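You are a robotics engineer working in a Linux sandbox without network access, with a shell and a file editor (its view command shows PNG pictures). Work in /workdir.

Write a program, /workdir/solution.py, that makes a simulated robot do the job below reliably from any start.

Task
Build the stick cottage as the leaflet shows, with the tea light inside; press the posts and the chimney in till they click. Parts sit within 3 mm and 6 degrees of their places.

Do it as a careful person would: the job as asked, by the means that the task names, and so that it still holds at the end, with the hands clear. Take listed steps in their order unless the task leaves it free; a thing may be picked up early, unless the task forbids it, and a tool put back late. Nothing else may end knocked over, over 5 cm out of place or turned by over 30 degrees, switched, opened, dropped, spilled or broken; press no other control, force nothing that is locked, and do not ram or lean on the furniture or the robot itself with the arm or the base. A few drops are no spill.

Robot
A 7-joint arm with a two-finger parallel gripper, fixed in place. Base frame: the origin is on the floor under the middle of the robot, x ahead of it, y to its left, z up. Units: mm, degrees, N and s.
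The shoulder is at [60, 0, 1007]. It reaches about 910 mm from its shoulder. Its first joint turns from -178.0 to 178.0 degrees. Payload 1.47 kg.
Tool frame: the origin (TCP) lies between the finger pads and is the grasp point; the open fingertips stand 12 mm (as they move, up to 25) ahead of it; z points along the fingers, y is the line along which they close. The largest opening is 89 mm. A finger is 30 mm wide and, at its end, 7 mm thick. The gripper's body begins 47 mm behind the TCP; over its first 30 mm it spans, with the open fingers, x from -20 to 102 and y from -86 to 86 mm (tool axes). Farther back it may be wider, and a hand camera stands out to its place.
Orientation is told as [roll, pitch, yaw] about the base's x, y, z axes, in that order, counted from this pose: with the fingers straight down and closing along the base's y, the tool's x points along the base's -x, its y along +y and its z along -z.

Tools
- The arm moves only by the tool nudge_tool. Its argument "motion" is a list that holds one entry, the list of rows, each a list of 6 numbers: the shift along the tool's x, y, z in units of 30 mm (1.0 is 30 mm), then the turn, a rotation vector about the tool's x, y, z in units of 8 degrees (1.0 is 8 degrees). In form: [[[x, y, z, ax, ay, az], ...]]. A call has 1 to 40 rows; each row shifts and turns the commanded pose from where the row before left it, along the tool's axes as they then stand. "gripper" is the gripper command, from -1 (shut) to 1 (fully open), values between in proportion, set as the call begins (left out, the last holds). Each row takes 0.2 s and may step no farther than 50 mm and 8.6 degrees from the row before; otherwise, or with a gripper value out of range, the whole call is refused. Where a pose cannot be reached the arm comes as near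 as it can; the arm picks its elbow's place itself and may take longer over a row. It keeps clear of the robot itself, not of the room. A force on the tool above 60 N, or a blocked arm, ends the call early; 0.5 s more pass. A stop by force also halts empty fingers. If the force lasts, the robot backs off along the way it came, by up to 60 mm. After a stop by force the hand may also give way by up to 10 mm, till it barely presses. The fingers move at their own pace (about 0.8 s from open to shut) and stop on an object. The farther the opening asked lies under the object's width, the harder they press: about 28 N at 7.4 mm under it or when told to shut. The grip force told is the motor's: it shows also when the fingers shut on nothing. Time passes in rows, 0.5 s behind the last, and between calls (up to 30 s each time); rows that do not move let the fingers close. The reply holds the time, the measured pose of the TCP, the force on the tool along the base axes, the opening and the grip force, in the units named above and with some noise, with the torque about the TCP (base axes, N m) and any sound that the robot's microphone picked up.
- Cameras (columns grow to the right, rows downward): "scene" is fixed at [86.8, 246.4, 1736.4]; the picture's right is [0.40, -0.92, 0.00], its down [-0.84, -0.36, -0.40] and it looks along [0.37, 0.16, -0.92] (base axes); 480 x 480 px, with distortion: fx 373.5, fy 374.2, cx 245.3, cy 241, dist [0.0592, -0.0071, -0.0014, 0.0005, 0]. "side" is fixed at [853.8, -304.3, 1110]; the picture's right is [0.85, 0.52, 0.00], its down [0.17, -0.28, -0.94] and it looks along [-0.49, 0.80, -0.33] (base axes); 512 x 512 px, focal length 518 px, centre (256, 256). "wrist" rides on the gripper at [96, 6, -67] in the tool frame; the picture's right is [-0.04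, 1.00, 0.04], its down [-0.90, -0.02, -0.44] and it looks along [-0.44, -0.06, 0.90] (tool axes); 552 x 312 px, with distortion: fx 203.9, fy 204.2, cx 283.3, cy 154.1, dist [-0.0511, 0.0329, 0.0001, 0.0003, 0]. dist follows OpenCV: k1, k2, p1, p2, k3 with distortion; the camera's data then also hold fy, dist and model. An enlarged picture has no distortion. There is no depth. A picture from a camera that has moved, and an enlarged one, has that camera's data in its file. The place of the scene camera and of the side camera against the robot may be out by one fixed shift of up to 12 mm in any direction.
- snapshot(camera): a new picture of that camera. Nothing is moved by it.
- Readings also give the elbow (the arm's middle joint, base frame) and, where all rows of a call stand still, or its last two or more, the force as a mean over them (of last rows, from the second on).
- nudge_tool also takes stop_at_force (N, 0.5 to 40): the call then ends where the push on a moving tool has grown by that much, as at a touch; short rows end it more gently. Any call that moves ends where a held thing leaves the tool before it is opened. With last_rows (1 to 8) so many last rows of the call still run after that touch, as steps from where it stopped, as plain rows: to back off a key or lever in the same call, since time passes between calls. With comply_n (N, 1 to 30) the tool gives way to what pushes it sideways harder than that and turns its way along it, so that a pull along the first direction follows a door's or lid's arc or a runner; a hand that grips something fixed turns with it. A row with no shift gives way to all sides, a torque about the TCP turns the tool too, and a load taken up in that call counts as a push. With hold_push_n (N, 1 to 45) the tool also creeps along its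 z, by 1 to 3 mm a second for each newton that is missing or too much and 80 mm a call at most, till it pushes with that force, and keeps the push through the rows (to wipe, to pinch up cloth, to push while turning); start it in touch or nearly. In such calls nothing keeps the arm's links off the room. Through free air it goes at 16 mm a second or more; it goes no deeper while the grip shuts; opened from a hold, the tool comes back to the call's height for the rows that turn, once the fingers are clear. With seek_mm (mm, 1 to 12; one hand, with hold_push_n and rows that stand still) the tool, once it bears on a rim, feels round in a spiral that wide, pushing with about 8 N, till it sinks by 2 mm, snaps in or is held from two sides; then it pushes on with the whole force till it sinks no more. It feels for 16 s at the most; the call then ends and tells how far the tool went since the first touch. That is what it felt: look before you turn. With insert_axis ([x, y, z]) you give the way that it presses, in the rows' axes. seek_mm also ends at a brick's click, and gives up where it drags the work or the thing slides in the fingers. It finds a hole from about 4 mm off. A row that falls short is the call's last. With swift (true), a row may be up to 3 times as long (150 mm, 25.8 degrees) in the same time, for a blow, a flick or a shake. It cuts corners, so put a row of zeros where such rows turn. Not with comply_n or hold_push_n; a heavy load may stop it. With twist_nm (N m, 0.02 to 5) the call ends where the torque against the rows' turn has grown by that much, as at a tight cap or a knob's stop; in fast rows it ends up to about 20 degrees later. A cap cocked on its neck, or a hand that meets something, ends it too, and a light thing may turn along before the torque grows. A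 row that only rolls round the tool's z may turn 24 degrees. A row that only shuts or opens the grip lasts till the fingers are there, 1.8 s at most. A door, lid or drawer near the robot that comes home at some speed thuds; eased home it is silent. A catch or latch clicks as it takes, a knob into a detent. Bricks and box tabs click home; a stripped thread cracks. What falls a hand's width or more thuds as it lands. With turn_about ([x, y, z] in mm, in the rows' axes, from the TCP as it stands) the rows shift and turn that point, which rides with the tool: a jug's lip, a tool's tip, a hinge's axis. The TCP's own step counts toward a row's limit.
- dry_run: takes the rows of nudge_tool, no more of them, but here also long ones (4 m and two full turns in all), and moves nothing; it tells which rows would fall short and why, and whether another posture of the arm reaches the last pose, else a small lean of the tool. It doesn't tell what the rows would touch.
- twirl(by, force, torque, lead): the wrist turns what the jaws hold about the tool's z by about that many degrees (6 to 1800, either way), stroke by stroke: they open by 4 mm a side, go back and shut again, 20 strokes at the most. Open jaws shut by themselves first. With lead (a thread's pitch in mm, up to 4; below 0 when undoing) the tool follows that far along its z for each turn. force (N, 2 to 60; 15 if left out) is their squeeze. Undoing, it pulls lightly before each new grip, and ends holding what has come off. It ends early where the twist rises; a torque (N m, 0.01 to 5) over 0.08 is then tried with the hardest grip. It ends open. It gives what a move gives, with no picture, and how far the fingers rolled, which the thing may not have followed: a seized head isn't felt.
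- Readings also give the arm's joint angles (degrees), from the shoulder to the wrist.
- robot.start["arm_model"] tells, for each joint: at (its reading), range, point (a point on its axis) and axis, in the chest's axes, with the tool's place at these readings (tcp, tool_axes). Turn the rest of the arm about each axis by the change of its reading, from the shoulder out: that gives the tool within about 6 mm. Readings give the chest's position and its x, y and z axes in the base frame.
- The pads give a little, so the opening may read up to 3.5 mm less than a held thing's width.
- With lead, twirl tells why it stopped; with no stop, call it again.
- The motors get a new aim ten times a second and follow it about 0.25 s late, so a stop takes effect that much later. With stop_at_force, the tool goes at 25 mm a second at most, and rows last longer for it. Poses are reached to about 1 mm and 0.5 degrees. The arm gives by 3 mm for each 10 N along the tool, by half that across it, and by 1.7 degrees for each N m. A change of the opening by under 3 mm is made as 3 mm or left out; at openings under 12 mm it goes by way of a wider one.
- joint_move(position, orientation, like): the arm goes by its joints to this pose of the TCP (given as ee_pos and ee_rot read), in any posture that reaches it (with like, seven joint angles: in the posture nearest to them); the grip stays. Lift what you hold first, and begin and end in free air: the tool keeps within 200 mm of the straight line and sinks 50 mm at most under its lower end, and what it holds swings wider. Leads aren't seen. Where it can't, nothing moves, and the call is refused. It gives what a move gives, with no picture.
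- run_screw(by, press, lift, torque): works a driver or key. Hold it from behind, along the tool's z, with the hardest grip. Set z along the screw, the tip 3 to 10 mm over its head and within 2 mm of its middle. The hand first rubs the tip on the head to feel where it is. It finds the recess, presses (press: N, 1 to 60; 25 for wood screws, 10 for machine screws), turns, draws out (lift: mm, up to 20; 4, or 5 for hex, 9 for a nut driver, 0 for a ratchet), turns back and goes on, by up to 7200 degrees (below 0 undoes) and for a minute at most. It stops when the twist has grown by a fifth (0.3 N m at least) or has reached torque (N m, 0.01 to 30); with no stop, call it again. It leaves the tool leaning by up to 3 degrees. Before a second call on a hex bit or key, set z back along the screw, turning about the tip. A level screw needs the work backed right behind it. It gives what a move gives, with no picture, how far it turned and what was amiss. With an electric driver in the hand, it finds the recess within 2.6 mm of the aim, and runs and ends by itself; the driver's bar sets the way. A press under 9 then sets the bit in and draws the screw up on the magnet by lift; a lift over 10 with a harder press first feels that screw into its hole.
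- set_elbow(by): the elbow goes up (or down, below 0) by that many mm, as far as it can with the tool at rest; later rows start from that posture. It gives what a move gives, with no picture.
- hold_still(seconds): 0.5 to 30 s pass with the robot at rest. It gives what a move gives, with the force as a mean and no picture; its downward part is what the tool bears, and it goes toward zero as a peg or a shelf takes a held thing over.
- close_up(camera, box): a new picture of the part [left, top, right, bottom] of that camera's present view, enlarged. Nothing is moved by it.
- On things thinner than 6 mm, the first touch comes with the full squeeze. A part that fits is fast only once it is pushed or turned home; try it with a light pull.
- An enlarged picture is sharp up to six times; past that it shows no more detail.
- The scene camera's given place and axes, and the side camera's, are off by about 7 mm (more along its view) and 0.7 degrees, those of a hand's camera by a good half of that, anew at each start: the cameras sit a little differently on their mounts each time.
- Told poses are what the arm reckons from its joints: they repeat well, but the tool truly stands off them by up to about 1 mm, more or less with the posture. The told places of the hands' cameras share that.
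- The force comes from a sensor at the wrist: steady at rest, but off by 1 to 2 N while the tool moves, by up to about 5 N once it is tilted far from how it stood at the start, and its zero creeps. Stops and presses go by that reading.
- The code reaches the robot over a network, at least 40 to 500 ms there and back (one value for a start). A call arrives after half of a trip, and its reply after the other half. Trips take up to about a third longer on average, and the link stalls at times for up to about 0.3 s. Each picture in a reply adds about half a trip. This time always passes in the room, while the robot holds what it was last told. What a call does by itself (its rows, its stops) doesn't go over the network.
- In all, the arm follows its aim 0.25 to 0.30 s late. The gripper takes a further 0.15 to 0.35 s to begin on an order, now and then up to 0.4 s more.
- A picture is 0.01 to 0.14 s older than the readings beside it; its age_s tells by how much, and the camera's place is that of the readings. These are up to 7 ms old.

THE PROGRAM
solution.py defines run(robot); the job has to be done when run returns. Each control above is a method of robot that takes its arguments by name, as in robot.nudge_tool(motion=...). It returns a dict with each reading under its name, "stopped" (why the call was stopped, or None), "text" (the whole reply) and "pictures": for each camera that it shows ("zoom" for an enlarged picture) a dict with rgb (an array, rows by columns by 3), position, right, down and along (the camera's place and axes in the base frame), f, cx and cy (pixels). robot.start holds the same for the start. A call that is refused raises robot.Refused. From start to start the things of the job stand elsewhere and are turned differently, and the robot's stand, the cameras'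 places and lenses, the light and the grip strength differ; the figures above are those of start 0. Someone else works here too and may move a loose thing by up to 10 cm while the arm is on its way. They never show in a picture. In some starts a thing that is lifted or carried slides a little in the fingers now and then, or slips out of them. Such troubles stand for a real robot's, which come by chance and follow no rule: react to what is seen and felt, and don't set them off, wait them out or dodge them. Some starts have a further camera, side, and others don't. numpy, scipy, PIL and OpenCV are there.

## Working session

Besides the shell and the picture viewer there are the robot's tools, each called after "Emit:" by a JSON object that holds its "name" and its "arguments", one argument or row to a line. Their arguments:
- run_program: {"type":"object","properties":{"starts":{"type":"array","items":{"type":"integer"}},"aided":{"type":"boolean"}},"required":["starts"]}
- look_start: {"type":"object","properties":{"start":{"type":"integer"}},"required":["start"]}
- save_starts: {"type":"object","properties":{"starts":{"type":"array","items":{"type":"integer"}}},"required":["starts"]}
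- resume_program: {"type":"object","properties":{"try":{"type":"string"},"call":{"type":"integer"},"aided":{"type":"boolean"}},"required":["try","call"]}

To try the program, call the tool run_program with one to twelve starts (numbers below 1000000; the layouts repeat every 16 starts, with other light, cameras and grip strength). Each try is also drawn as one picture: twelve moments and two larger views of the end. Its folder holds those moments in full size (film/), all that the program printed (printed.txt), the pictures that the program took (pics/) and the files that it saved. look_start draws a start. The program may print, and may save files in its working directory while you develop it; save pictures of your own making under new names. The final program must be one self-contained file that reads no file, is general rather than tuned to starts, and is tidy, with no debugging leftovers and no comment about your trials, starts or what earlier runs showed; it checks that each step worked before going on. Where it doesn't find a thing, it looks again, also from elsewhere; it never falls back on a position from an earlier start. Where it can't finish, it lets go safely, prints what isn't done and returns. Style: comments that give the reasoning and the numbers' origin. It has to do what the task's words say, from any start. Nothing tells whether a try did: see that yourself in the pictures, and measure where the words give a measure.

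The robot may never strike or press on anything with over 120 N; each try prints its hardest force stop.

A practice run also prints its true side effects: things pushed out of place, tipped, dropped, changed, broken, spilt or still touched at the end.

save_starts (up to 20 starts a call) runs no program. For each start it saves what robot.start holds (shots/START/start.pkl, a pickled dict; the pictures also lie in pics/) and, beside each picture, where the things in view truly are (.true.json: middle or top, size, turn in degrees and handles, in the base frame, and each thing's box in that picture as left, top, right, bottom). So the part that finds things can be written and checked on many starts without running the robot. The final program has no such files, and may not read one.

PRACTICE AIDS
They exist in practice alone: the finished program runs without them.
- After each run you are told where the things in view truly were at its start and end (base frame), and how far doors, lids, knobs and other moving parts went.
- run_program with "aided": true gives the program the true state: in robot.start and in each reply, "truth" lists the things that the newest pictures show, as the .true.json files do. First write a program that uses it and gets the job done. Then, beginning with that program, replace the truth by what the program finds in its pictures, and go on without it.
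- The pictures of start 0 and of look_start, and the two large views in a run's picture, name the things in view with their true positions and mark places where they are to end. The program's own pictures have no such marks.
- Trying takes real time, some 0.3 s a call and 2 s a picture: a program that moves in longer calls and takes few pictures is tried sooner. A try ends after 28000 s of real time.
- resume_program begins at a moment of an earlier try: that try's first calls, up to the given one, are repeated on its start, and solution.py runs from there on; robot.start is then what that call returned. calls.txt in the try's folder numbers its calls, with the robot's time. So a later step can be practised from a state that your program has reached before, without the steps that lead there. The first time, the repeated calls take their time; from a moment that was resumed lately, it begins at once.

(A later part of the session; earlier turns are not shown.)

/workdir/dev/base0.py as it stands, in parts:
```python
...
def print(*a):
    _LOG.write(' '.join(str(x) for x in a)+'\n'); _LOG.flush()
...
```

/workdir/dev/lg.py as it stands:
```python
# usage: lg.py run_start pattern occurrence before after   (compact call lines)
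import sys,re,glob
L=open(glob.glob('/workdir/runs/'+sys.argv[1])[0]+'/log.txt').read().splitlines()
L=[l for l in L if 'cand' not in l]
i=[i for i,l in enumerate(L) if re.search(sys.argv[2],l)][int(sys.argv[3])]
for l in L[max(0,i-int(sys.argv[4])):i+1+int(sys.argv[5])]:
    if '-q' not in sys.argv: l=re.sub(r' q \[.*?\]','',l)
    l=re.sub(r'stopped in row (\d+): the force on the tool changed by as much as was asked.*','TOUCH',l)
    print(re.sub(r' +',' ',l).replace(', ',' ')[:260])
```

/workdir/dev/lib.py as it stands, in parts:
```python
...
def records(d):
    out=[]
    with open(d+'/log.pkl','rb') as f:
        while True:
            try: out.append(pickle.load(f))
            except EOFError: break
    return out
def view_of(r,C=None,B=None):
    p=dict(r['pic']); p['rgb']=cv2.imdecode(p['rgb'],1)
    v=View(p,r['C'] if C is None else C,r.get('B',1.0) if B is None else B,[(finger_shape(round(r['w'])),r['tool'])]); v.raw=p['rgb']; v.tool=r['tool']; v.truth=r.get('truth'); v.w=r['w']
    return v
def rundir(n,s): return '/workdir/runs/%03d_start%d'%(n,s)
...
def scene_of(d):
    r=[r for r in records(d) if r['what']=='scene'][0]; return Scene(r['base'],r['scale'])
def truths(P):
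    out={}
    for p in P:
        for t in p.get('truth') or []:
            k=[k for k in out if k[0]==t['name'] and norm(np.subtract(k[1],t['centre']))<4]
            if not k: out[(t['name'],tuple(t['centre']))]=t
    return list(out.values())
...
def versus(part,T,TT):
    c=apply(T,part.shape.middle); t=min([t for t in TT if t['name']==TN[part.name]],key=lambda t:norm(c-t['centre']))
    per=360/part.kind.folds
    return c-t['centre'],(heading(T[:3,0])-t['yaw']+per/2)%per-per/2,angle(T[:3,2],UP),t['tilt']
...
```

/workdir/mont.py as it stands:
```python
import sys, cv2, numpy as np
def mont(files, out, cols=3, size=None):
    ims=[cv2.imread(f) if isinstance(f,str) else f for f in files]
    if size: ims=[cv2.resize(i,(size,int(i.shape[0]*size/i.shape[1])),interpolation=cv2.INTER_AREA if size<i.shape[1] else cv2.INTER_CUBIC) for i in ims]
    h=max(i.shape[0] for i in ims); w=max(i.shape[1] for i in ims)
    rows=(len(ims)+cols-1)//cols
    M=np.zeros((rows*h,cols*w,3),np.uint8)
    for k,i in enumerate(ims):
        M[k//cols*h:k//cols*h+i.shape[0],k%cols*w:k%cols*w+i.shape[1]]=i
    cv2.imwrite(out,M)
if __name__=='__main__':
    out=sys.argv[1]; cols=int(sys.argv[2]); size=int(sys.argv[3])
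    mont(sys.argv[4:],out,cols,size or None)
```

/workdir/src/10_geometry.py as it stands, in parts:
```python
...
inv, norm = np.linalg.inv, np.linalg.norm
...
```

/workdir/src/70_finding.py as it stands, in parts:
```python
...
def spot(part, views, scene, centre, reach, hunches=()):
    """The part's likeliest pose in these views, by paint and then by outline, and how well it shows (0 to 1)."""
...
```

Emit:
{"name": "run_program", "arguments": {
  "starts": [0,2,4,5,6,7,8,9,11,13,14,15],
  "aided": true
}}

```text
start 0: the program ran to its end; ended at 1052 s after 663 calls; force stops 0; side effects: none; picture: runs/011_start0/film.png
truly, at the start (base frame, mm): plain wall panel middle [321.0, 676.0, 776.0], turned -38.0 degrees; window panel middle [196.0, 775.0, 776.0], turned 169.0 degrees; window panel middle [257.0, 592.0, 776.0], turned -38.0 degrees; door panel middle [140.0, 664.0, 776.0], turned -88.0 degrees; battery tea light middle [206.0, 426.0, 752.0], turned -59.0 degrees; stick roof middle [586.0, 391.0, 772.0], turned 56.0 degrees; picket fence middle [631.0, 197.0, 760.0], turned 142.0 degrees; picket fence middle [695.0, 295.0, 760.0], turned 137.0 degrees; grooved post middle [221.0, 482.0, 790.0], turned -129.0 degrees; grooved post middle [174.0, 518.0, 790.0], turned 142.0 degrees; grooved post middle [152.0, 546.0, 788.0], turned 151.0 degrees; grooved post middle [57.0, 605.0, 788.0], turned 143.0 degrees; chimney middle [659.0, 131.0, 746.0], turned -150.0 degrees
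truly, at the end (base frame, mm): plain wall panel middle [471.0, 558.0, 791.0], turned -37.0 degrees; window panel middle [192.0, 740.0, 750.0], turned 176.0 degrees; window panel middle [482.0, 479.0, 791.0], turned -127.0 degrees; door panel middle [104.0, 660.0, 750.0], turned -97.0 degrees; battery tea light middle [437.0, 513.0, 764.0], turned 179.0 degrees; stick roof middle [586.0, 391.0, 772.0], turned 56.0 degrees; picket fence middle [631.0, 197.0, 760.0], turned 142.0 degrees; picket fence middle [695.0, 296.0, 760.0], turned 137.0 degrees; grooved post middle [426.0, 593.0, 793.0], turned -128.0 degrees; grooved post middle [516.0, 524.0, 793.0], turned 142.0 degrees; grooved post middle [356.0, 502.0, 793.0], turned 143.0 degrees; grooved post middle [447.0, 433.0, 793.0], turned 142.0 degrees; chimney middle [659.0, 132.0, 746.0], turned -150.0 degrees; garden baseboard middle [420.0, 492.0, 746.0], turned -37.0 degrees; cottage kit board middle [408.0, 477.0, 743.0], turned -38.0 degrees; leaflet middle [647.0, 689.0, 859.0], turned -32.0 degrees
step 2 (post): there is no clear way for the arm; trying again
step 2 (post): there is no clear way for the arm; trying again
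step 2 (post): there is no clear way for the arm; trying again
step 5 (window panel): the fingers didn't close on the window panel; trying again
step 5 (window panel): there is no way to take the window panel as it lies; trying again
step 5 (window panel): there is no way to take the window panel as it lies; trying again
step 5 (window panel): there is no way to take the window panel as it lies; trying again
step 5 (window panel): there is no way to take the window panel as it lies; trying again
step 5 (window panel): there is no way to take the window panel as it lies; trying again
step 5 (window panel): there is no way to take the window panel as it lies; trying again
step 5 (window panel): there is no way to take the window panel as it lies; trying again
step 5 (window panel): there is no way to take the window panel as it lies; trying again
step 5 (window panel): there is no way to take the window panel as it lies; trying again
step 5 (window panel): there is no way to take the window panel as it lies; trying again
step 5 (window panel): there is no way to take the window panel as it lies; trying again
Stopped: the window panel won't go into its place. Not done: step 5 (window panel), step 6 (door panel), step 7 (roof), step 8 (chimney), step 9 (fence), step 9 (fence).

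start 2: the program ran to its end; ended at 65 s after 44 calls; force stops 0; side effects: none; picture: runs/011_start2/film.png
truly, at the start (base frame, mm): plain wall panel middle [170.0, 608.0, 780.0], turned -36.0 degrees; window panel middle [56.0, 692.0, 780.0], turned -36.0 degrees; window panel middle [109.0, 525.0, 780.0], turned -36.0 degrees; door panel middle [-6.0, 608.0, 780.0], turned -36.0 degrees; battery tea light middle [313.0, 158.0, 752.0], turned -173.0 degrees; stick roof middle [600.0, 316.0, 776.0], turned 169.0 degrees; picket fence middle [479.0, 122.0, 765.0], turned 131.0 degrees; picket fence middle [535.0, 191.0, 765.0], turned 160.0 degrees; grooved post middle [75.0, 415.0, 794.0], turned -36.0 degrees; grooved post middle [7.0, 455.0, 792.0], turned 140.0 degrees; grooved post middle [-19.0, 484.0, 794.0], turned 144.0 degrees; grooved post middle [-67.0, 518.0, 794.0], turned -36.0 degrees; chimney middle [410.0, 97.0, 750.0], turned -114.0 degrees; garden baseboard middle [272.0, 428.0, 750.0], turned -36.0 degrees; cottage kit board middle [261.0, 413.0, 748.0], turned -36.0 degrees; leaflet middle [490.0, 654.0, 871.0], turned -35.0 degrees
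truly, at the end (base frame, mm): plain wall panel middle [170.0, 608.0, 780.0], turned -36.0 degrees; window panel middle [56.0, 692.0, 780.0], turned -36.0 degrees; window panel middle [109.0, 525.0, 780.0], turned -36.0 degrees; door panel middle [-6.0, 608.0, 780.0], turned -36.0 degrees; battery tea light middle [313.0, 158.0, 752.0], turned -173.0 degrees; stick roof middle [600.0, 316.0, 776.0], turned 169.0 degrees; picket fence middle [479.0, 122.0, 765.0], turned 131.0 degrees; picket fence middle [535.0, 191.0, 765.0], turned 160.0 degrees; grooved post middle [75.0, 415.0, 794.0], turned -36.0 degrees; grooved post middle [7.0, 455.0, 792.0], turned 140.0 degrees; grooved post middle [-19.0, 484.0, 794.0], turned 144.0 degrees; grooved post middle [-67.0, 518.0, 794.0], turned -36.0 degrees; chimney middle [410.0, 97.0, 750.0], turned -114.0 degrees; garden baseboard middle [272.0, 428.0, 750.0], turned -36.0 degrees; cottage kit board middle [261.0, 413.0, 748.0], turned -36.0 degrees
Stopped: stopped in row 21: the arm was blocked (arm near the robot's body); the commanded pose is now the measured one. Not done: step 2 (post), step 2 (post), step 2 (post), step 2 (post), step 3 (tea light), step 4 (plain wall), step 5 (window panel), step 5 (window panel), step 6 (door panel), step 7 (roof), step 8 (chimney), step 9 (fence), step 9 (fence).

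start 4: the program ran to its end; ended at 616 s after 509 calls; force stops 0; side effects: none; picture: runs/011_start4/film.png
truly, at the start (base frame, mm): plain wall panel middle [344.0, 689.0, 769.0], turned -40.0 degrees; window panel middle [236.0, 780.0, 769.0], turned -40.0 degrees; window panel middle [278.0, 610.0, 769.0], turned -40.0 degrees; door panel middle [191.0, 683.0, 769.0], turned 58.0 degrees; battery tea light middle [514.0, 335.0, 750.0], turned -27.0 degrees; stick roof middle [607.0, 396.0, 765.0], turned -131.0 degrees; picket fence middle [631.0, 205.0, 754.0], turned 140.0 degrees; picket fence middle [690.0, 297.0, 754.0], turned 143.0 degrees; grooved post middle [238.0, 503.0, 783.0], turned -40.0 degrees; grooved post middle [193.0, 540.0, 783.0], turned 141.0 degrees; grooved post middle [122.0, 579.0, 781.0], turned 132.0 degrees; grooved post middle [104.0, 615.0, 783.0], turned -40.0 degrees; chimney middle [685.0, 191.0, 740.0], turned -101.0 degrees; cottage kit board middle [422.0, 490.0, 737.0], turned -40.0 degrees; garden baseboard middle [434.0, 504.0, 740.0], turned -40.0 degrees
truly, at the end (base frame, mm): plain wall panel middle [344.0, 689.0, 769.0], turned -40.0 degrees; window panel middle [236.0, 780.0, 769.0], turned -40.0 degrees; window panel middle [278.0, 610.0, 769.0], turned -40.0 degrees; door panel middle [191.0, 683.0, 769.0], turned 58.0 degrees; battery tea light middle [451.0, 524.0, 758.0], turned 5.0 degrees; stick roof middle [607.0, 396.0, 765.0], turned -131.0 degrees; picket fence middle [631.0, 205.0, 754.0], turned 140.0 degrees; picket fence middle [690.0, 297.0, 754.0], turned 143.0 degrees; grooved post middle [444.0, 604.0, 786.0], turned -40.0 degrees; grooved post middle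 [530.0, 531.0, 786.0], turned 140.0 degrees; grooved post middle [372.0, 517.0, 786.0], turned 140.0 degrees; grooved post middle [458.0, 445.0, 786.0], turned -40.0 degrees; chimney middle [685.0, 191.0, 740.0], turned -101.0 degrees; garden baseboard middle [434.0, 504.0, 740.0], turned -40.0 degrees; cottage kit board middle [422.0, 490.0, 737.0], turned -40.0 degrees; leaflet middle [552.0, 766.0, 859.0], turned -37.0 degrees
step 4 (plain wall): there is no way to take the plain wall as it lies; trying again
step 4 (plain wall): there is no way to take the plain wall as it lies; trying again
step 4 (plain wall): there is no way to take the plain wall as it lies; trying again
step 4 (plain wall): there is no way to take the plain wall as it lies; trying again
step 4 (plain wall): there is no way to take the plain wall as it lies; trying again
step 4 (plain wall): there is no way to take the plain wall as it lies; trying again
step 4 (plain wall): there is no way to take the plain wall as it lies; trying again
step 4 (plain wall): there is no way to take the plain wall as it lies; trying again
step 4 (plain wall): there is no way to take the plain wall as it lies; trying again
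step 4 (plain wall): there is no way to take the plain wall as it lies; trying again
step 4 (plain wall): there is no way to take the plain wall as it lies; trying again
step 4 (plain wall): there is no way to take the plain wall as it lies; trying again
Stopped: the plain wall won't go into its place. Not done: step 4 (plain wall), step 5 (window panel), step 5 (window panel), step 6 (door panel), step 7 (roof), step 8 (chimney), step 9 (fence), step 9 (fence).

start 5: the program ran to its end; ended at 804 s after 479 calls; force stops 0; side effects: none; picture: runs/011_start5/film.png
truly, at the start (base frame, mm): plain wall panel middle [537.0, 536.0, 773.0], turned -57.0 degrees; window panel middle [459.0, 657.0, 773.0], turned -57.0 degrees; window panel middle [448.0, 478.0, 773.0], turned -57.0 degrees; door panel middle [370.0, 600.0, 773.0], turned -57.0 degrees; battery tea light middle [586.0, 159.0, 753.0], turned 66.0 degrees; stick roof middle [704.0, 158.0, 769.0], turned -179.0 degrees; picket fence middle [672.0, -7.0, 758.0], turned 123.0 degrees; picket fence middle [764.0, 35.0, 758.0], turned 124.0 degrees; grooved post middle [376.0, 386.0, 787.0], turned -57.0 degrees; grooved post middle [344.0, 436.0, 787.0], turned 123.0 degrees; grooved post middle [311.0, 486.0, 787.0], turned -57.0 degrees; grooved post middle [267.0, 514.0, 785.0], turned 113.0 degrees; chimney middle [846.0, -27.0, 735.0], turned -80.0 degrees
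truly, at the end (base frame, mm): plain wall panel middle [641.0, 372.0, 788.0], turned -57.0 degrees; window panel middle [560.0, 390.0, 788.0], turned -147.0 degrees; window panel middle [623.0, 293.0, 788.0], turned -147.0 degrees; door panel middle [543.0, 310.0, 788.0], turned -57.0 degrees; battery tea light middle [592.0, 340.0, 761.0], turned 99.0 degrees; stick roof middle [591.0, 342.0, 866.0], turned 123.0 degrees; picket fence middle [468.0, 320.0, 761.0], turned 122.0 degrees; picket fence middle [521.0, 237.0, 761.0], turned -58.0 degrees; grooved post middle [609.0, 421.0, 790.0], turned -57.0 degrees; grooved post middle [671.0, 324.0, 790.0], turned 123.0 degrees; grooved post middle [512.0, 358.0, 790.0], turned -57.0 degrees; grooved post middle [574.0, 261.0, 790.0], turned 33.0 degrees; chimney middle [591.0, 342.0, 908.0], turned -30.0 degrees; cottage kit board middle [552.0, 316.0, 740.0], turned -57.0 degrees; garden baseboard middle [569.0, 326.0, 743.0], turned -57.0 degrees; leaflet middle [810.0, 508.0, 857.0], turned -62.0 degrees
step 5 (window panel): the window panel doesn't come free; trying again
The cottage is built.

start 6: the program ran to its end; ended at 558 s after 426 calls; force stops 0; side effects: none; picture: runs/011_start6/film.png
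truly, at the start (base frame, mm): plain wall panel middle [345.0, 664.0, 767.0], turned -40.0 degrees; window panel middle [236.0, 756.0, 767.0], turned -40.0 degrees; window panel middle [277.0, 584.0, 767.0], turned -40.0 degrees; door panel middle [168.0, 676.0, 767.0], turned -40.0 degrees; battery tea light middle [528.0, 149.0, 743.0], turned -121.0 degrees; stick roof middle [623.0, 349.0, 763.0], turned 64.0 degrees; picket fence middle [607.0, 171.0, 752.0], turned 147.0 degrees; picket fence middle [694.0, 241.0, 752.0], turned 140.0 degrees; grooved post middle [213.0, 457.0, 779.0], turned 123.0 degrees; grooved post middle [190.0, 513.0, 781.0], turned -40.0 degrees; grooved post middle [139.0, 530.0, 779.0], turned 147.0 degrees; grooved post middle [109.0, 570.0, 779.0], turned 144.0 degrees; chimney middle [705.0, 156.0, 737.0], turned 61.0 degrees; cottage kit board middle [423.0, 460.0, 735.0], turned -40.0 degrees; garden baseboard middle [435.0, 474.0, 737.0], turned -40.0 degrees
truly, at the end (base frame, mm): plain wall panel middle [345.0, 664.0, 767.0], turned -40.0 degrees; window panel middle [236.0, 756.0, 767.0], turned -40.0 degrees; window panel middle [277.0, 584.0, 767.0], turned -40.0 degrees; door panel middle [168.0, 676.0, 767.0], turned -40.0 degrees; battery tea light middle [528.0, 149.0, 743.0], turned -121.0 degrees; stick roof middle [623.0, 349.0, 763.0], turned 64.0 degrees; picket fence middle [607.0, 171.0, 752.0], turned 147.0 degrees; picket fence middle [694.0, 241.0, 752.0], turned 140.0 degrees; grooved post middle [446.0, 576.0, 784.0], turned 140.0 degrees; grooved post middle [332.0, 538.0, 737.0], turned -56.0 degrees; grooved post middle [139.0, 531.0, 779.0], turned 147.0 degrees; grooved post middle [109.0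, 570.0, 779.0], turned 144.0 degrees; chimney middle [705.0, 156.0, 737.0], turned 61.0 degrees; garden baseboard middle [435.0, 475.0, 737.0], turned -40.0 degrees; cottage kit board middle [423.0, 460.0, 735.0], turned -40.0 degrees; leaflet middle [601.0, 685.0, 854.0], turned -39.0 degrees
step 2 (post): stopped in row 9: the held thing left the tool; the commanded pose is now the measured one; trying again
step 2 (post): there is no way to take the post as it lies; trying again
step 2 (post): there is no way to take the post as it lies; trying again
step 2 (post): there is no way to take the post as it lies; trying again
step 2 (post): there is no way to take the post as it lies; trying again
step 2 (post): there is no way to take the post as it lies; trying again
step 2 (post): there is no way to take the post as it lies; trying again
step 2 (post): there is no way to take the post as it lies; trying again
step 2 (post): there is no way to take the post as it lies; trying again
step 2 (post): there is no way to take the post as it lies; trying again
step 2 (post): there is no way to take the post as it lies; trying again
step 2 (post): there is no way to take the post as it lies; trying again
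Stopped: the post won't go into its place. Not done: step 2 (post), step 2 (post), step 2 (post), step 3 (tea light), step 4 (plain wall), step 5 (window panel), step 5 (window panel), step 6 (door panel), step 7 (roof), step 8 (chimney), step 9 (fence), step 9 (fence).

start 7: the program did not end by itself; ended at 147 s after 114 calls; force stops 0; side effects: none; picture: runs/011_start7/film.png
truly, at the start (base frame, mm): plain wall panel middle [465.0, 421.0, 779.0], turned -53.0 degrees; window panel middle [379.0, 537.0, 779.0], turned -53.0 degrees; window panel middle [380.0, 358.0, 779.0], turned -53.0 degrees; door panel middle [290.0, 463.0, 779.0], turned 170.0 degrees; battery tea light middle [367.0, 101.0, 755.0], turned 40.0 degrees; stick roof middle [657.0, 75.0, 775.0], turned 18.0 degrees; picket fence middle [619.0, -125.0, 764.0], turned 124.0 degrees; picket fence middle [696.0, -76.0, 764.0], turned 130.0 degrees; grooved post middle [315.0, 261.0, 793.0], turned 127.0 degrees; grooved post middle [289.0, 289.0, 791.0], turned 131.0 degrees; grooved post middle [244.0, 357.0, 793.0], turned -53.0 degrees; grooved post middle [183.0, 411.0, 791.0], turned 145.0 degrees; chimney middle [402.0, 32.0, 741.0], turned -148.0 degrees; garden baseboard middle [511.0, 216.0, 749.0], turned -53.0 degrees; cottage kit board middle [495.0, 204.0, 746.0], turned -53.0 degrees
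truly, at the end (base frame, mm): plain wall panel middle [465.0, 421.0, 779.0], turned -53.0 degrees; window panel middle [379.0, 537.0, 779.0], turned -53.0 degrees; window panel middle [380.0, 358.0, 779.0], turned -53.0 degrees; door panel middle [290.0, 464.0, 779.0], turned 170.0 degrees; battery tea light middle [367.0, 101.0, 755.0], turned 40.0 degrees; stick roof middle [657.0, 75.0, 775.0], turned 18.0 degrees; picket fence middle [619.0, -125.0, 764.0], turned 124.0 degrees; picket fence middle [696.0, -76.0, 764.0], turned 130.0 degrees; grooved post middle [315.0, 261.0, 793.0], turned 127.0 degrees; grooved post middle [289.0, 289.0, 791.0], turned 131.0 degrees; grooved post middle [244.0, 357.0, 793.0], turned -53.0 degrees; grooved post middle [183.0, 411.0, 791.0], turned 145.0 degrees; chimney middle [402.0, 32.0, 741.0], turned -148.0 degrees; garden baseboard middle [511.0, 216.0, 749.0], turned -53.0 degrees; cottage kit board middle [495.0, 204.0, 746.0], turned -53.0 degrees; leaflet middle [734.0, 414.0, 874.0], turned -54.0 degrees

start 8: the program ran to its end; ended at 715 s after 413 calls; force stops 0; side effects: none; picture: runs/011_start8/film.png
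truly, at the start (base frame, mm): plain wall panel middle [434.0, 544.0, 781.0], turned -55.0 degrees; window panel middle [352.0, 661.0, 781.0], turned -55.0 degrees; window panel middle [348.0, 485.0, 781.0], turned -55.0 degrees; door panel middle [248.0, 584.0, 781.0], turned -11.0 degrees; battery tea light middle [615.0, -55.0, 761.0], turned -34.0 degrees; stick roof middle [618.0, 184.0, 778.0], turned -48.0 degrees; picket fence middle [586.0, -3.0, 766.0], turned 125.0 degrees; picket fence middle [655.0, 36.0, 766.0], turned 119.0 degrees; grooved post middle [281.0, 391.0, 795.0], turned -55.0 degrees; grooved post middle [247.0, 439.0, 795.0], turned -55.0 degrees; grooved post middle [213.0, 487.0, 795.0], turned 125.0 degrees; grooved post middle [180.0, 535.0, 795.0], turned 125.0 degrees; chimney middle [678.0, 98.0, 752.0], turned -140.0 degrees; garden baseboard middle [473.0, 340.0, 751.0], turned -55.0 degrees; cottage kit board middle [457.0, 329.0, 749.0], turned -55.0 degrees; leaflet middle [721.0, 466.0, 859.0], turned -55.0 degrees
truly, at the end (base frame, mm): plain wall panel middle [541.0, 389.0, 796.0], turned -55.0 degrees; window panel middle [462.0, 403.0, 796.0], turned 35.0 degrees; window panel middle [527.0, 310.0, 796.0], turned -145.0 degrees; door panel middle [448.0, 323.0, 796.0], turned -55.0 degrees; battery tea light middle [495.0, 357.0, 770.0], turned -26.0 degrees; stick roof middle [495.0, 356.0, 872.0], turned -55.0 degrees; picket fence middle [373.0, 332.0, 770.0], turned 124.0 degrees; picket fence middle [430.0, 250.0, 770.0], turned 124.0 degrees; grooved post middle [509.0, 435.0, 798.0], turned -55.0 degrees; grooved post middle [574.0, 342.0, 798.0], turned -55.0 degrees; grooved post middle [415.0, 370.0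, 798.0], turned 125.0 degrees; grooved post middle [480.0, 277.0, 798.0], turned 125.0 degrees; chimney middle [495.0, 356.0, 914.0], turned 130.0 degrees; cottage kit board middle [457.0, 329.0, 749.0], turned -55.0 degrees; garden baseboard middle [473.0, 341.0, 751.0], turned -55.0 degrees
The cottage is built.

start 9: the program ran to its end; ended at 601 s after 417 calls; force stops 0; side effects: sc rear is still touched; picture: runs/011_start9/film.png
truly, at the start (base frame, mm): plain wall panel middle [404.0, 646.0, 770.0], turned -46.0 degrees; window panel middle [307.0, 748.0, 770.0], turned -46.0 degrees; window panel middle [330.0, 575.0, 770.0], turned -46.0 degrees; door panel middle [218.0, 680.0, 770.0], turned -117.0 degrees; battery tea light middle [561.0, 119.0, 750.0], turned -50.0 degrees; stick roof middle [619.0, 282.0, 766.0], turned 70.0 degrees; picket fence middle [640.0, 109.0, 755.0], turned 137.0 degrees; picket fence middle [702.0, 198.0, 755.0], turned 134.0 degrees; grooved post middle [252.0, 478.0, 782.0], turned 118.0 degrees; grooved post middle [266.0, 508.0, 782.0], turned 33.0 degrees; grooved post middle [169.0, 565.0, 782.0], turned 143.0 degrees; grooved post middle [157.0, 600.0, 784.0], turned 134.0 degrees; chimney middle [325.0, 345.0, 735.0], turned -152.0 degrees; garden baseboard middle [473.0, 452.0, 741.0], turned -46.0 degrees; cottage kit board middle [459.0, 439.0, 738.0], turned -46.0 degrees
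truly, at the end (base frame, mm): plain wall panel middle [540.0, 509.0, 871.0], turned -49.0 degrees; window panel middle [308.0, 748.0, 770.0], turned -46.0 degrees; window panel middle [330.0, 575.0, 770.0], turned -46.0 degrees; door panel middle [218.0, 680.0, 770.0], turned -117.0 degrees; battery tea light middle [497.0, 476.0, 812.0], turned -51.0 degrees; stick roof middle [619.0, 282.0, 766.0], turned 70.0 degrees; picket fence middle [640.0, 109.0, 755.0], turned 137.0 degrees; picket fence middle [702.0, 198.0, 755.0], turned 134.0 degrees; grooved post middle [576.0, 468.0, 839.0], turned 130.0 degrees; grooved post middle [502.0, 553.0, 845.0], turned 131.0 degrees; grooved post middle [417.0, 479.0, 840.0], turned 131.0 degrees; grooved post middle [491.0, 395.0, 834.0], turned 131.0 degrees; chimney middle [325.0, 345.0, 735.0], turned -148.0 degrees; garden baseboard middle [476.0, 460.0, 792.0], turned -49.0 degrees; cottage kit board middle [459.0, 439.0, 738.0], turned -46.0 degrees; leaflet middle [688.0, 663.0, 856.0], turned -44.0 degrees
step 2 (post): there is no clear way for the arm; trying again
step 2 (post): stopped in row 5: the held thing left the tool; the commanded pose is now the measured one; trying again
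step 4 (plain wall): the plain wall doesn't go in; trying again
Stopped: there is no place to put the plain wall down. Not done: step 4 (plain wall), step 5 (window panel), step 5 (window panel), step 6 (door panel), step 7 (roof), step 8 (chimney), step 9 (fence), step 9 (fence).

start 11: the program ran to its end; ended at 661 s after 544 calls; force stops 0; side effects: none; picture: runs/011_start11/film.png
truly, at the start (base frame, mm): plain wall panel middle [439.0, 629.0, 776.0], turned -48.0 degrees; window panel middle [344.0, 734.0, 776.0], turned -48.0 degrees; window panel middle [362.0, 559.0, 776.0], turned -48.0 degrees; door panel middle [280.0, 657.0, 776.0], turned -24.0 degrees; battery tea light middle [453.0, 211.0, 753.0], turned 159.0 degrees; stick roof middle [685.0, 301.0, 773.0], turned 115.0 degrees; picket fence middle [657.0, 129.0, 761.0], turned 149.0 degrees; picket fence middle [739.0, 170.0, 761.0], turned 133.0 degrees; grooved post middle [306.0, 459.0, 790.0], turned -48.0 degrees; grooved post middle [267.0, 502.0, 790.0], turned -48.0 degrees; grooved post middle [228.0, 546.0, 790.0], turned -48.0 degrees; grooved post middle [189.0, 589.0, 790.0], turned -48.0 degrees; chimney middle [536.0, 187.0, 747.0], turned 31.0 degrees; garden baseboard middle [502.0, 431.0, 747.0], turned -48.0 degrees; cottage kit board middle [488.0, 419.0, 744.0], turned -48.0 degrees
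truly, at the end (base frame, mm): plain wall panel middle [439.0, 629.0, 776.0], turned -48.0 degrees; window panel middle [344.0, 734.0, 776.0], turned -48.0 degrees; window panel middle [362.0, 559.0, 776.0], turned -48.0 degrees; door panel middle [280.0, 657.0, 776.0], turned -24.0 degrees; battery tea light middle [520.0, 450.0, 765.0], turned -126.0 degrees; stick roof middle [685.0, 301.0, 773.0], turned 115.0 degrees; picket fence middle [657.0, 129.0, 761.0], turned 149.0 degrees; picket fence middle [739.0, 170.0, 761.0], turned 133.0 degrees; grooved post middle [526.0, 530.0, 793.0], turned -48.0 degrees; grooved post middle [601.0, 445.0, 793.0], turned 132.0 degrees; grooved post middle [442.0, 454.0, 793.0], turned -48.0 degrees; grooved post middle [517.0, 370.0, 793.0], turned -48.0 degrees; chimney middle [536.0, 187.0, 747.0], turned 31.0 degrees; garden baseboard middle [502.0, 432.0, 747.0], turned -48.0 degrees; cottage kit board middle [488.0, 419.0, 744.0], turned -48.0 degrees; leaflet middle [691.0, 662.0, 857.0], turned -52.0 degrees
step 2 (post): there is no clear way for the arm; trying again
step 4 (plain wall): there is no way to take the plain wall as it lies; trying again
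step 4 (plain wall): there is no way to take the plain wall as it lies; trying again
step 4 (plain wall): there is no way to take the plain wall as it lies; trying again
step 4 (plain wall): there is no way to take the plain wall as it lies; trying again
step 4 (plain wall): there is no way to take the plain wall as it lies; trying again
step 4 (plain wall): there is no way to take the plain wall as it lies; trying again
step 4 (plain wall): there is no way to take the plain wall as it lies; trying again
step 4 (plain wall): there is no way to take the plain wall as it lies; trying again
step 4 (plain wall): there is no way to take the plain wall as it lies; trying again
step 4 (plain wall): there is no way to take the plain wall as it lies; trying again
step 4 (plain wall): there is no way to take the plain wall as it lies; trying again
step 4 (plain wall): there is no way to take the plain wall as it lies; trying again
Stopped: the plain wall won't go into its place. Not done: step 4 (plain wall), step 5 (window panel), step 5 (window panel), step 6 (door panel), step 7 (roof), step 8 (chimney), step 9 (fence), step 9 (fence).

start 13: the program did not end by itself; ended at 114 s after 114 calls; force stops 0; side effects: none; picture: runs/011_start13/film.png
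truly, at the start (base frame, mm): plain wall panel middle [450.0, 407.0, 776.0], turned -57.0 degrees; window panel middle [369.0, 531.0, 776.0], turned -57.0 degrees; window panel middle [359.0, 347.0, 776.0], turned -57.0 degrees; door panel middle [277.0, 488.0, 776.0], turned 8.0 degrees; battery tea light middle [465.0, -75.0, 755.0], turned -97.0 degrees; stick roof middle [631.0, 47.0, 772.0], turned -52.0 degrees; picket fence middle [591.0, -169.0, 760.0], turned 123.0 degrees; picket fence middle [653.0, -110.0, 760.0], turned 116.0 degrees; grooved post middle [288.0, 229.0, 788.0], turned -68.0 degrees; grooved post middle [270.0, 286.0, 788.0], turned 107.0 degrees; grooved post middle [218.0, 354.0, 790.0], turned -57.0 degrees; grooved post middle [185.0, 406.0, 790.0], turned 123.0 degrees; chimney middle [485.0, -122.0, 745.0], turned -127.0 degrees; garden baseboard middle [484.0, 193.0, 744.0], turned -57.0 degrees; cottage kit board middle [468.0, 182.0, 742.0], turned -57.0 degrees
truly, at the end (base frame, mm): plain wall panel middle [450.0, 407.0, 776.0], turned -57.0 degrees; window panel middle [369.0, 531.0, 776.0], turned -57.0 degrees; window panel middle [359.0, 347.0, 776.0], turned -57.0 degrees; door panel middle [277.0, 488.0, 776.0], turned 8.0 degrees; battery tea light middle [465.0, -75.0, 755.0], turned -97.0 degrees; stick roof middle [631.0, 47.0, 772.0], turned -52.0 degrees; picket fence middle [591.0, -169.0, 760.0], turned 123.0 degrees; picket fence middle [653.0, -110.0, 760.0], turned 116.0 degrees; grooved post middle [288.0, 229.0, 788.0], turned -68.0 degrees; grooved post middle [270.0, 286.0, 788.0], turned 107.0 degrees; grooved post middle [218.0, 354.0, 790.0], turned -57.0 degrees; grooved post middle [185.0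, 406.0, 790.0], turned 123.0 degrees; chimney middle [485.0, -122.0, 745.0], turned -127.0 degrees; garden baseboard middle [484.0, 193.0, 744.0], turned -57.0 degrees; cottage kit board middle [468.0, 182.0, 742.0], turned -57.0 degrees; leaflet middle [725.0, 374.0, 866.0], turned -49.0 degrees

start 14: the program ran to its end; ended at 265 s after 222 calls; force stops 0; side effects: sc post2 is still touched; picture: runs/011_start14/film.png
truly, at the start (base frame, mm): plain wall panel middle [247.0, 574.0, 784.0], turned -42.0 degrees; window panel middle [139.0, 671.0, 784.0], turned -42.0 degrees; window panel middle [176.0, 495.0, 784.0], turned -42.0 degrees; door panel middle [51.0, 574.0, 784.0], turned 180.0 degrees; battery tea light middle [469.0, 172.0, 764.0], turned -138.0 degrees; stick roof middle [526.0, 279.0, 780.0], turned -113.0 degrees; picket fence middle [522.0, 66.0, 769.0], turned 138.0 degrees; picket fence middle [587.0, 137.0, 769.0], turned 138.0 degrees; grooved post middle [130.0, 387.0, 798.0], turned -42.0 degrees; grooved post middle [86.0, 427.0, 798.0], turned -42.0 degrees; grooved post middle [41.0, 467.0, 798.0], turned -42.0 degrees; grooved post middle [-3.0, 507.0, 798.0], turned -42.0 degrees; chimney middle [518.0, 17.0, 754.0], turned -84.0 degrees; garden baseboard middle [332.0, 380.0, 754.0], turned -42.0 degrees; cottage kit board middle [319.0, 366.0, 751.0], turned -42.0 degrees
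truly, at the end (base frame, mm): plain wall panel middle [247.0, 574.0, 784.0], turned -42.0 degrees; window panel middle [139.0, 671.0, 784.0], turned -42.0 degrees; window panel middle [176.0, 495.0, 784.0], turned -42.0 degrees; door panel middle [51.0, 575.0, 784.0], turned 180.0 degrees; battery tea light middle [469.0, 172.0, 764.0], turned -138.0 degrees; stick roof middle [526.0, 279.0, 780.0], turned -113.0 degrees; picket fence middle [522.0, 66.0, 769.0], turned 138.0 degrees; picket fence middle [587.0, 137.0, 769.0], turned 138.0 degrees; grooved post middle [346.0, 483.0, 801.0], turned -42.0 degrees; grooved post middle [432.0, 405.0, 801.0], turned -42.0 degrees; grooved post middle [50.0, 548.0, 1057.0], turned -7.0 degrees; grooved post middle [-3.0, 507.0, 798.0], turned -42.0 degrees; chimney middle [518.0, 17.0, 754.0], turned -84.0 degrees
step 2 (post): stopped in row 7: the held thing left the tool; the commanded pose is now the measured one; trying again
step 2 (post): it found no way there; nothing moved; trying again
Stopped: there is no place to put the post down. Not done: step 2 (post), step 2 (post), step 3 (tea light), step 4 (plain wall), step 5 (window panel), step 5 (window panel), step 6 (door panel), step 7 (roof), step 8 (chimney), step 9 (fence), step 9 (fence).

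start 15: the program ran to its end; ended at 828 s after 563 calls; force stops 0; side effects: none; picture: runs/011_start15/film.png
truly, at the start (base frame, mm): plain wall panel middle [553.0, 513.0, 780.0], turned -52.0 degrees; window panel middle [467.0, 623.0, 780.0], turned -52.0 degrees; window panel middle [482.0, 437.0, 780.0], turned 106.0 degrees; door panel middle [370.0, 570.0, 780.0], turned 47.0 degrees; battery tea light middle [574.0, 114.0, 760.0], turned -84.0 degrees; stick roof middle [724.0, 125.0, 776.0], turned 31.0 degrees; picket fence middle [706.0, -14.0, 765.0], turned 112.0 degrees; picket fence middle [789.0, 18.0, 765.0], turned 131.0 degrees; grooved post middle [415.0, 328.0, 792.0], turned 121.0 degrees; grooved post middle [374.0, 400.0, 793.0], turned -52.0 degrees; grooved post middle [339.0, 445.0, 793.0], turned -52.0 degrees; grooved post middle [286.0, 513.0, 792.0], turned 56.0 degrees; chimney middle [811.0, -97.0, 743.0], turned 148.0 degrees; cottage kit board middle [587.0, 302.0, 748.0], turned -52.0 degrees; garden baseboard middle [602.0, 313.0, 750.0], turned -52.0 degrees
truly, at the end (base frame, mm): plain wall panel middle [553.0, 513.0, 780.0], turned -52.0 degrees; window panel middle [467.0, 623.0, 780.0], turned -52.0 degrees; window panel middle [482.0, 437.0, 780.0], turned 106.0 degrees; door panel middle [370.0, 570.0, 780.0], turned 47.0 degrees; battery tea light middle [624.0, 330.0, 769.0], turned -95.0 degrees; stick roof middle [724.0, 125.0, 776.0], turned 31.0 degrees; picket fence middle [706.0, -14.0, 765.0], turned 112.0 degrees; picket fence middle [789.0, 18.0, 765.0], turned 131.0 degrees; grooved post middle [633.0, 409.0, 796.0], turned -142.0 degrees; grooved post middle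 [702.0, 320.0, 796.0], turned -52.0 degrees; grooved post middle [544.0, 340.0, 796.0], turned -52.0 degrees; grooved post middle [613.0, 251.0, 796.0], turned 38.0 degrees; chimney middle [811.0, -97.0, 743.0], turned 148.0 degrees; garden baseboard middle [602.0, 314.0, 750.0], turned -52.0 degrees; cottage kit board middle [587.0, 302.0, 748.0], turned -52.0 degrees; leaflet middle [836.0, 507.0, 860.0], turned -47.0 degrees
step 2 (post): there is no clear way for the arm; trying again
step 2 (post): stopped in row 5: the held thing left the tool; the commanded pose is now the measured one; trying again
step 4 (plain wall): there is no way to take the plain wall as it lies; trying again
step 4 (plain wall): there is no way to take the plain wall as it lies; trying again
step 4 (plain wall): there is no way to take the plain wall as it lies; trying again
step 4 (plain wall): there is no way to take the plain wall as it lies; trying again
step 4 (plain wall): there is no way to take the plain wall as it lies; trying again
step 4 (plain wall): there is no way to take the plain wall as it lies; trying again
step 4 (plain wall): there is no way to take the plain wall as it lies; trying again
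step 4 (plain wall): there is no way to take the plain wall as it lies; trying again
step 4 (plain wall): there is no way to take the plain wall as it lies; trying again
step 4 (plain wall): there is no way to take the plain wall as it lies; trying again
step 4 (plain wall): there is no way to take the plain wall as it lies; trying again
step 4 (plain wall): there is no way to take the plain wall as it lies; trying again
Stopped: the plain wall won't go into its place. Not done: step 4 (plain wall), step 5 (window panel), step 5 (window panel), step 6 (door panel), step 7 (roof), step 8 (chimney), step 9 (fence), step 9 (fence).
```

```bash
cd /workdir && python3 dev/sm.py 11 | sed 's/; plai@[0-9]*:there is no way to take the plain wall as it lies; search 0.[0-9]*//g; s/; post@[0-9]*:there is no way to take the post as it lies; search 0.[0-9]*//g' | cut -c1-520; cat runs/011_start7/printed.txt runs/011_start13/printed.txt; tail -n 2 runs/011_start7/log.txt runs/011_start13/log.txt | cut -c1-200; free -m; for s in 6 9 14 15; do python3 dev/lg.py 011_start$s 'held thing left' 0 3 3 | cut -c1-130; done
```

```text
0(L0) t1049 snaps 4 FAIL creep 0.6 n13 worst 470.4 imney tilt 90| search 0.74; post@148:there is no clear way for the arm; post@165:there is no clear way for the arm; post@182:there is no clear way for the arm; tea @316:rim; tea @327:rim; wind@388:the fingers didn't close on the window panel; search 0.88; wind@409:there is no way to take the window panel as it lies; search 0.87; wind@434:there is no way to take the window panel as it lies; search 0.87; wind@459:there is no way to take the window panel as it lies; s
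2(L2) t65 snaps 0 FAIL creep 0.4 n13 worst 406.3 imney tilt 180| 
4(L4) t616 snaps 4 FAIL creep 0.2 n13 worst 437.4 imney tilt 85| tea @224:SLID; plai@505:there is no way to take the plain wall as it lies
5(L5) t802 snaps 5 BUILT creep 1.8 n13 worst 1.7 fence tilt 0| tea @224:SLID; tea @235:rim; wind@305:the window panel doesn't come free; chim:detour; fenc@434:rim; fenc@446:rim; fenc@469:SLID
6(L6) t556 snaps 1 FAIL creep 0.2 n13 worst 453.6 imney tilt 90| post@151:'thud'}; post@151:stopped in row 9: the held thing left the tool; the commanded pose i; search 0.88; post@422:there is no way to take the post as it lies
7(L7) t145 snaps 0 FAIL creep 0.1 n13 worst 331.3 panel tilt 85| 
8(L8) t714 snaps 5 BUILT creep 0.5 n13 worst 1.3 light tilt 0| chim@352:SLID
9(L9) t601 snaps 4 FAIL creep 4.9 n13 worst 338.3 panel tilt 60| post@124:there is no clear way for the arm; post@141:stopped in row 5: the held thing left the tool; the commanded pose i; search 0.77; plai@311:SLID; plai@313:SLID; plai@329:rim; plai@345:rim; plai@367:rim; plai@385:rim; plai@406:rim; plai@416:rim; plai@417:the plain wall doesn't go in
11(L11) t660 snaps 4 FAIL creep 0.9 n13 worst 316.6 fence tilt 85| post@153:there is no clear way for the arm; plai@540:there is no way to take the plain wall as it
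13(L13) t114 snaps 0 FAIL creep 0.7 n13 worst 371.4 imney tilt 85| 
14(L14) t264 snaps 2 FAIL creep 0.5 n13 worst 450.4 imney tilt 90| post@182:'thud'}; post@182:stopped in row 7: the held thing left the tool; the commanded pose i; search 0.90; post:detour; post@217:it found no way there; nothing moved
15(L15) t827 snaps 4 FAIL creep 0.8 n13 worst 495.7 imney tilt 85| post@124:there is no clear way for the arm; post@168:stopped in row 5: the held thing left the tool; the commanded pose i; search 0.81; plai@534:there is no way to take t
==> runs/011_start7/log.txt <==
   cand tea light [   5. -157.   -1.] 27 0.83 0.30
spotted tea light 0.73

==> runs/011_start13/log.txt <==
   cand post [-196. -108.   52.] 0 0.76 0.83
spotted post 0.79
               total        used        free      shared  buff/cache   available
Mem:            3983         398        3212          13         597        3585
Swap:              0           0           0
 shown 0.92
 .148 t230/338 [190.7 514.0 819.3] [-0.3 0.6 -40.7] F [-0. 0.4 0.5] w 15.10 
 .149 t233/341 [190.3 513.5 849.6] [-0.3 0.6 -40.7] F [0.1 0.3 0.3] w 15.10 
 .151 t236/345 [387.2 506.6 929.7] [-0.7 1.7 -42.2] F [0.1 0.1 0.3] w 0.00 stopped in row 9: the held thing left the tool; the com
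MISHAP stopped in row 9: the held thing left the tool; the commanded pose is now the measured one
 .152 t238/347 [387.4 506.6 984.5] [-0.7 1.7 -42.1] F [0.2 0.3 0.3] w 0.00 
 .154 t242/350 [345.0 562.9 930.4] [0.0 -7.1 -57.7] F [0. 0.3 0.3] w 88.70 
 shown 0.97
 .138 t204/285 [238.9 515.0 822.2] [-0.1 -15.3 133.5] F [-0.3 -0.3 0.5] w 14.70 
 .139 t206/288 [239.2 514.9 851.9] [-0.3 -15.3 133.6] F [-0.7 0.5 0. ] w 14.70 
 .141 t208/291 [280.0 521.3 931.3] [0.2 -16.3 132.9] F [-0.6 0.4 0.8] w 0.00 stopped in row 5: the held thing left the tool; the c
MISHAP stopped in row 5: the held thing left the tool; the commanded pose is now the measured one
 .142 t210/294 [280.0 521.2 986.6] [0.1 -16.2 132.7] F [-0.2 0.3 0.2] w 0.00 
 .144 t214/297 [346.8 524.9 933.5] [0.1 -7.1 -177.6] F [ 0. 0. -0.4] w 88.80 
 shown 0.95
 .179 t223/362 [40.9 467.5 837.7] [0.1 -0.4 -41.8] F [ 0.6 -0.3 0.3] w 15.60 
 .180 t225/365 [41.3 467.6 867.7] [0.1 -0.4 -41.8] F [ 0.4 -0.4 -0.2] w 15.60 
 .182 t227/368 [160.0 430.4 947.8] [0.2 -1.2 -42.1] F [ 0.3 -0.1 -0.2] w 0.00 stopped in row 7: the held thing left the tool; the 
MISHAP stopped in row 7: the held thing left the tool; the commanded pose is now the measured one
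 .183 t229/369 [159.7 429.8 1002.7] [0.3 -1.2 -42.1] F [ 0.8 -0.1 0.3] w 0.00 
 .185 t232/371 [101.3 474.4 949.7] [-0.3 -7.1 -38.0] F [-0.1 -0.5 0.3] w 88.80 
 shown 0.99
 .165 t244/361 [372.0 398.1 831.4] [0.0 14.9 -142.0] F [ 0.2 -0.5 0.4] w 14.80 
 .166 t246/365 [372.1 398.7 861.4] [0.0 14.9 -142.0] F [ 0.2 -0.5 -0.2] w 14.80 
 .168 t248/367 [404.7 390.5 941.3] [0.2 15.2 -142.2] F [ 0.2 -0.1 0. ] w 0.00 stopped in row 5: the held thing left the tool; the 
MISHAP stopped in row 5: the held thing left the tool; the commanded pose is now the measured one
 .169 t250/370 [404.4 390.6 996.4] [0.2 15.3 -142.2] F [ 0. -0.3 0.1] w 0.00 
 .171 t255/373 [467.5 371.5 944.4] [0.2 -7.3 163.6] F [0.3 0. 0.1] w 88.80 
```

```bash
cd /workdir; export OMP_NUM_THREADS=1 OPENBLAS_NUM_THREADS=1; cat > dev/det.py <<'E'
import sys; sys.path.insert(0,'/workdir/dev')
import lib,resource
from lib import *
lib.VERBOSE='-v' in sys.argv
for a in [a for a in sys.argv[1:] if a!='-v']:
    n,s=map(int,a.split(':')); d=rundir(n,s); R=records(d); P=[r for r in R if r['what']=='pic']; sc=scene_of(d); k=[r for r in R if r['what']=='scene'][0]['at']
    V=[view_of(p) for p in P[k:k+48]]; TT=truths(P[:k+48]); del R,P
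    t0=time.time(); out=[]
    for part in sc.parts:
        T,q=spot(part,V,sc,sc.kit[:3,3],620)
        if T is None: out.append(part.name+' NONE'); continue
        part.pose=T; e,y,tl,tt=versus(part,T,TT)
        bad=norm(e)>3 or (abs(y)>8 and part.kind.folds<9 and part.name!='roof') or abs(tl-tt)>5
        out.append('%s %.2f%s'%(part.name[:2],q,' BAD(%.1f y%.0f t%.0f/%d)'%(norm(e),y,tl,tt) if bad else ''))
    print(a,'%.0fs %dMB'%(time.time()-t0,resource.getrusage(0).ru_maxrss/1024),'|'.join(out),flush=True)
E
(python3 dev/det.py 11:7 10:3 > /tmp/a.txt 2>&1 &  python3 dev/det.py 11:13 11:0 > /tmp/b.txt 2>&1; wait); cat /tmp/a.txt /tmp/b.txt; for s in 6 9 14 15; do grep 'searched\|^PLAN post' runs/011_start$s/log.txt | head -7 | sed 's/  */ /g; s/askew.*//' | tr '\n' '|'; echo; done; for s in 0 9 11 15; do python3 dev/lg.py 011_start$s 'MISHAP there is no clear' 0 6 0 -q| cut -c1-200; done
```

```text
11:7 33s 640MB ro 0.77|pl 0.86|wi 0.79|wi 0.76|do 0.80|ch 0.83|te 0.80|po 0.90|po 0.83|po 0.80|po 0.75|fe 0.78|fe 0.77
10:3 30s 667MB ro 0.83|pl 0.87|wi 0.80|wi 0.79|do 0.76|ch 0.86|te 0.81|po 0.85|po 0.81|po 0.79|po 0.80|fe 0.80|fe 0.83
11:13 33s 653MB ro 0.79|pl 0.78|wi 0.67|wi 0.66|do 0.72|ch 0.80|te 0.83|po 0.79|po 0.79|po 0.72|po 0.73|fe 0.73|fe 0.65
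11:0 31s 677MB ro 0.81|pl 0.88|wi 0.81|wi 0.79|do 0.79|ch 0.82|te 0.52 BAD(1.6 y5 t14/26)|po 0.87|po 0.79|po 0.80|po 0.77|fe 0.80|fe 0.70
PLAN post True 1.13 slant 0.09 0.00 |PLAN post True 0.91 slant 0.21 0.01 |searched post 0.88 [331.75 538.75 737.16]|searched post 0.90 [331.4 538.55 737.39]|searched post 0.89 [331.37 538.57 737.35]|searched post 0.89 [331.35 538.58 737.29]|searched post 0.88 [331.27 538.61 737.25]|
PLAN post True 5.61 slant 0.04 0.01 |PLAN post True 4.02 slant 15.17 14.99 |searched post 0.77 [238.2 515.68 783.58]|PLAN post True 4.01 slant 15.09 14.99 |PLAN post True 1.00 slant 0.06 0.01 |PLAN post True 1.14 slant 0.14 0.01 |PLAN post True 0.64 slant 0.11 0.01 |
PLAN post True 0.64 slant 0.12 0.01 |PLAN post True 0.65 slant 0.11 0.00 |PLAN post True 0.50 slant 0.04 0.01 |searched post 0.90 [ 57.17 404.87 754.27]|PLAN post False 49.46 slant 15.04 74.99 |
PLAN post True 3.00 slant 0.08 0.01 |PLAN post True 3.90 slant 14.98 14.99 |PLAN post True 3.93 slant 14.94 14.99 |searched post 0.81 [374.04 399.45 792.93]|PLAN post True 3.95 slant 15.04 14.99 |PLAN post True 0.38 slant 0.08 0.01 |PLAN post True 0.70 slant 0.09 0.01 |
 .145 t228/263 [219.8 483.3 827.9] [0.0 0.1 -129.1] F [-0.2 -0.3 -0. ] w 15.40 q [117 26 -49 117 27 47 1] 
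 .146 t231/267 [219.7 483.2 858.3] [-0.1 0.1 -129.1] F [ 0.3 -0.2 -0.3] w 15.40 q [119 23 -51 116 23 51 4] 
 no route
 .147 t234/271 [201.2 428.1 1069.1] [-0.1 0.0 -129.0] F [ 0. -0.3 0. ] w 15.40 q [129 -9 -53 106 -7 79 27] 
 .148 t237/274 [295.2 383.2 1070.0] [0.0 0.1 -127.7] F [-0.1 0.2 0.5] w 15.40 q [56 -5 2 106 0 79 6] 
 no route
MISHAP there is no clear way for the arm
 .121 t170/237 [269.5 509.8 820.4] [0.1 -0.4 33.2] F [-0. 0. 0.] w 15.20 q [35 30 35 107 -23 48 -129] 
 .122 t173/240 [269.6 509.7 850.6] [0.1 -0.4 33.2] F [ 0.1 0. -0.5] w 14.70 q [34 27 37 106 -21 52 -131] 
 no route
 .123 t176/244 [231.2 418.5 1064.3] [0.2 -0.4 33.0] F [ 0.2 -0.3 -0.3] w 14.70 q [24 -7 40 107 5 78 -149] 
 .124 t180/251 [337.7 352.3 1064.6] [0.0 -0.2 -136.4] F [-0.3 0.3 -0.3] w 14.70 q [49 -5 2 107 0 78 7] 
 no route
MISHAP there is no clear way for the arm
 .150 t181/290 [264.1 499.0 828.5] [-0.1 -0.3 -138.2] F [-0.4 -0.2 -0.1] w 15.40 q [61 23 6 110 -3 46 28] 
 .151 t183/293 [263.8 499.4 858.2] [-0.1 -0.3 -138.2] F [-0.2 -0.2 -0.4] w 15.40 q [61 20 6 109 -2 50 27] 
 no route
 .152 t186/297 [228.9 414.9 1070.1] [0.0 -0.3 -138.4] F [-0.3 -0.3 -0.2] w 15.40 q [58 -6 8 106 1 79 25] 
 .153 t188/298 [407.6 284.9 1070.6] [0.1 -0.2 -137.9] F [-0.6 0. -0.2] w 15.40 q [44 -5 -5 106 0 79 -2] 
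 no route
MISHAP there is no clear way for the arm
 .121 t174/258 [408.2 324.5 829.6] [0.0 0.1 -148.8] F [ 0. -0.6 0. ] w 14.80 q [25 13 18 125 -6 41 16] 
 .122 t176/262 [408.7 324.0 859.5] [0.0 0.1 -148.8] F [-0.1 -0.1 0. ] w 14.80 q [24 9 18 124 -4 46 14] 
 no route
 .123 t179/266 [391.0 306.3 1074.1] [-0.1 -0.2 -148.9] F [ 0.2 -0.2 0.2] w 14.80 q [23 -5 18 105 1 80 10] 
 .124 t180/267 [426.2 261.0 1073.7] [0.0 -0.2 -142.3] F [ 0. -0.2 0.2] w 14.80 q [36 -5 -1 105 0 80 -2] 
 no route
MISHAP there is no clear way for the arm
```

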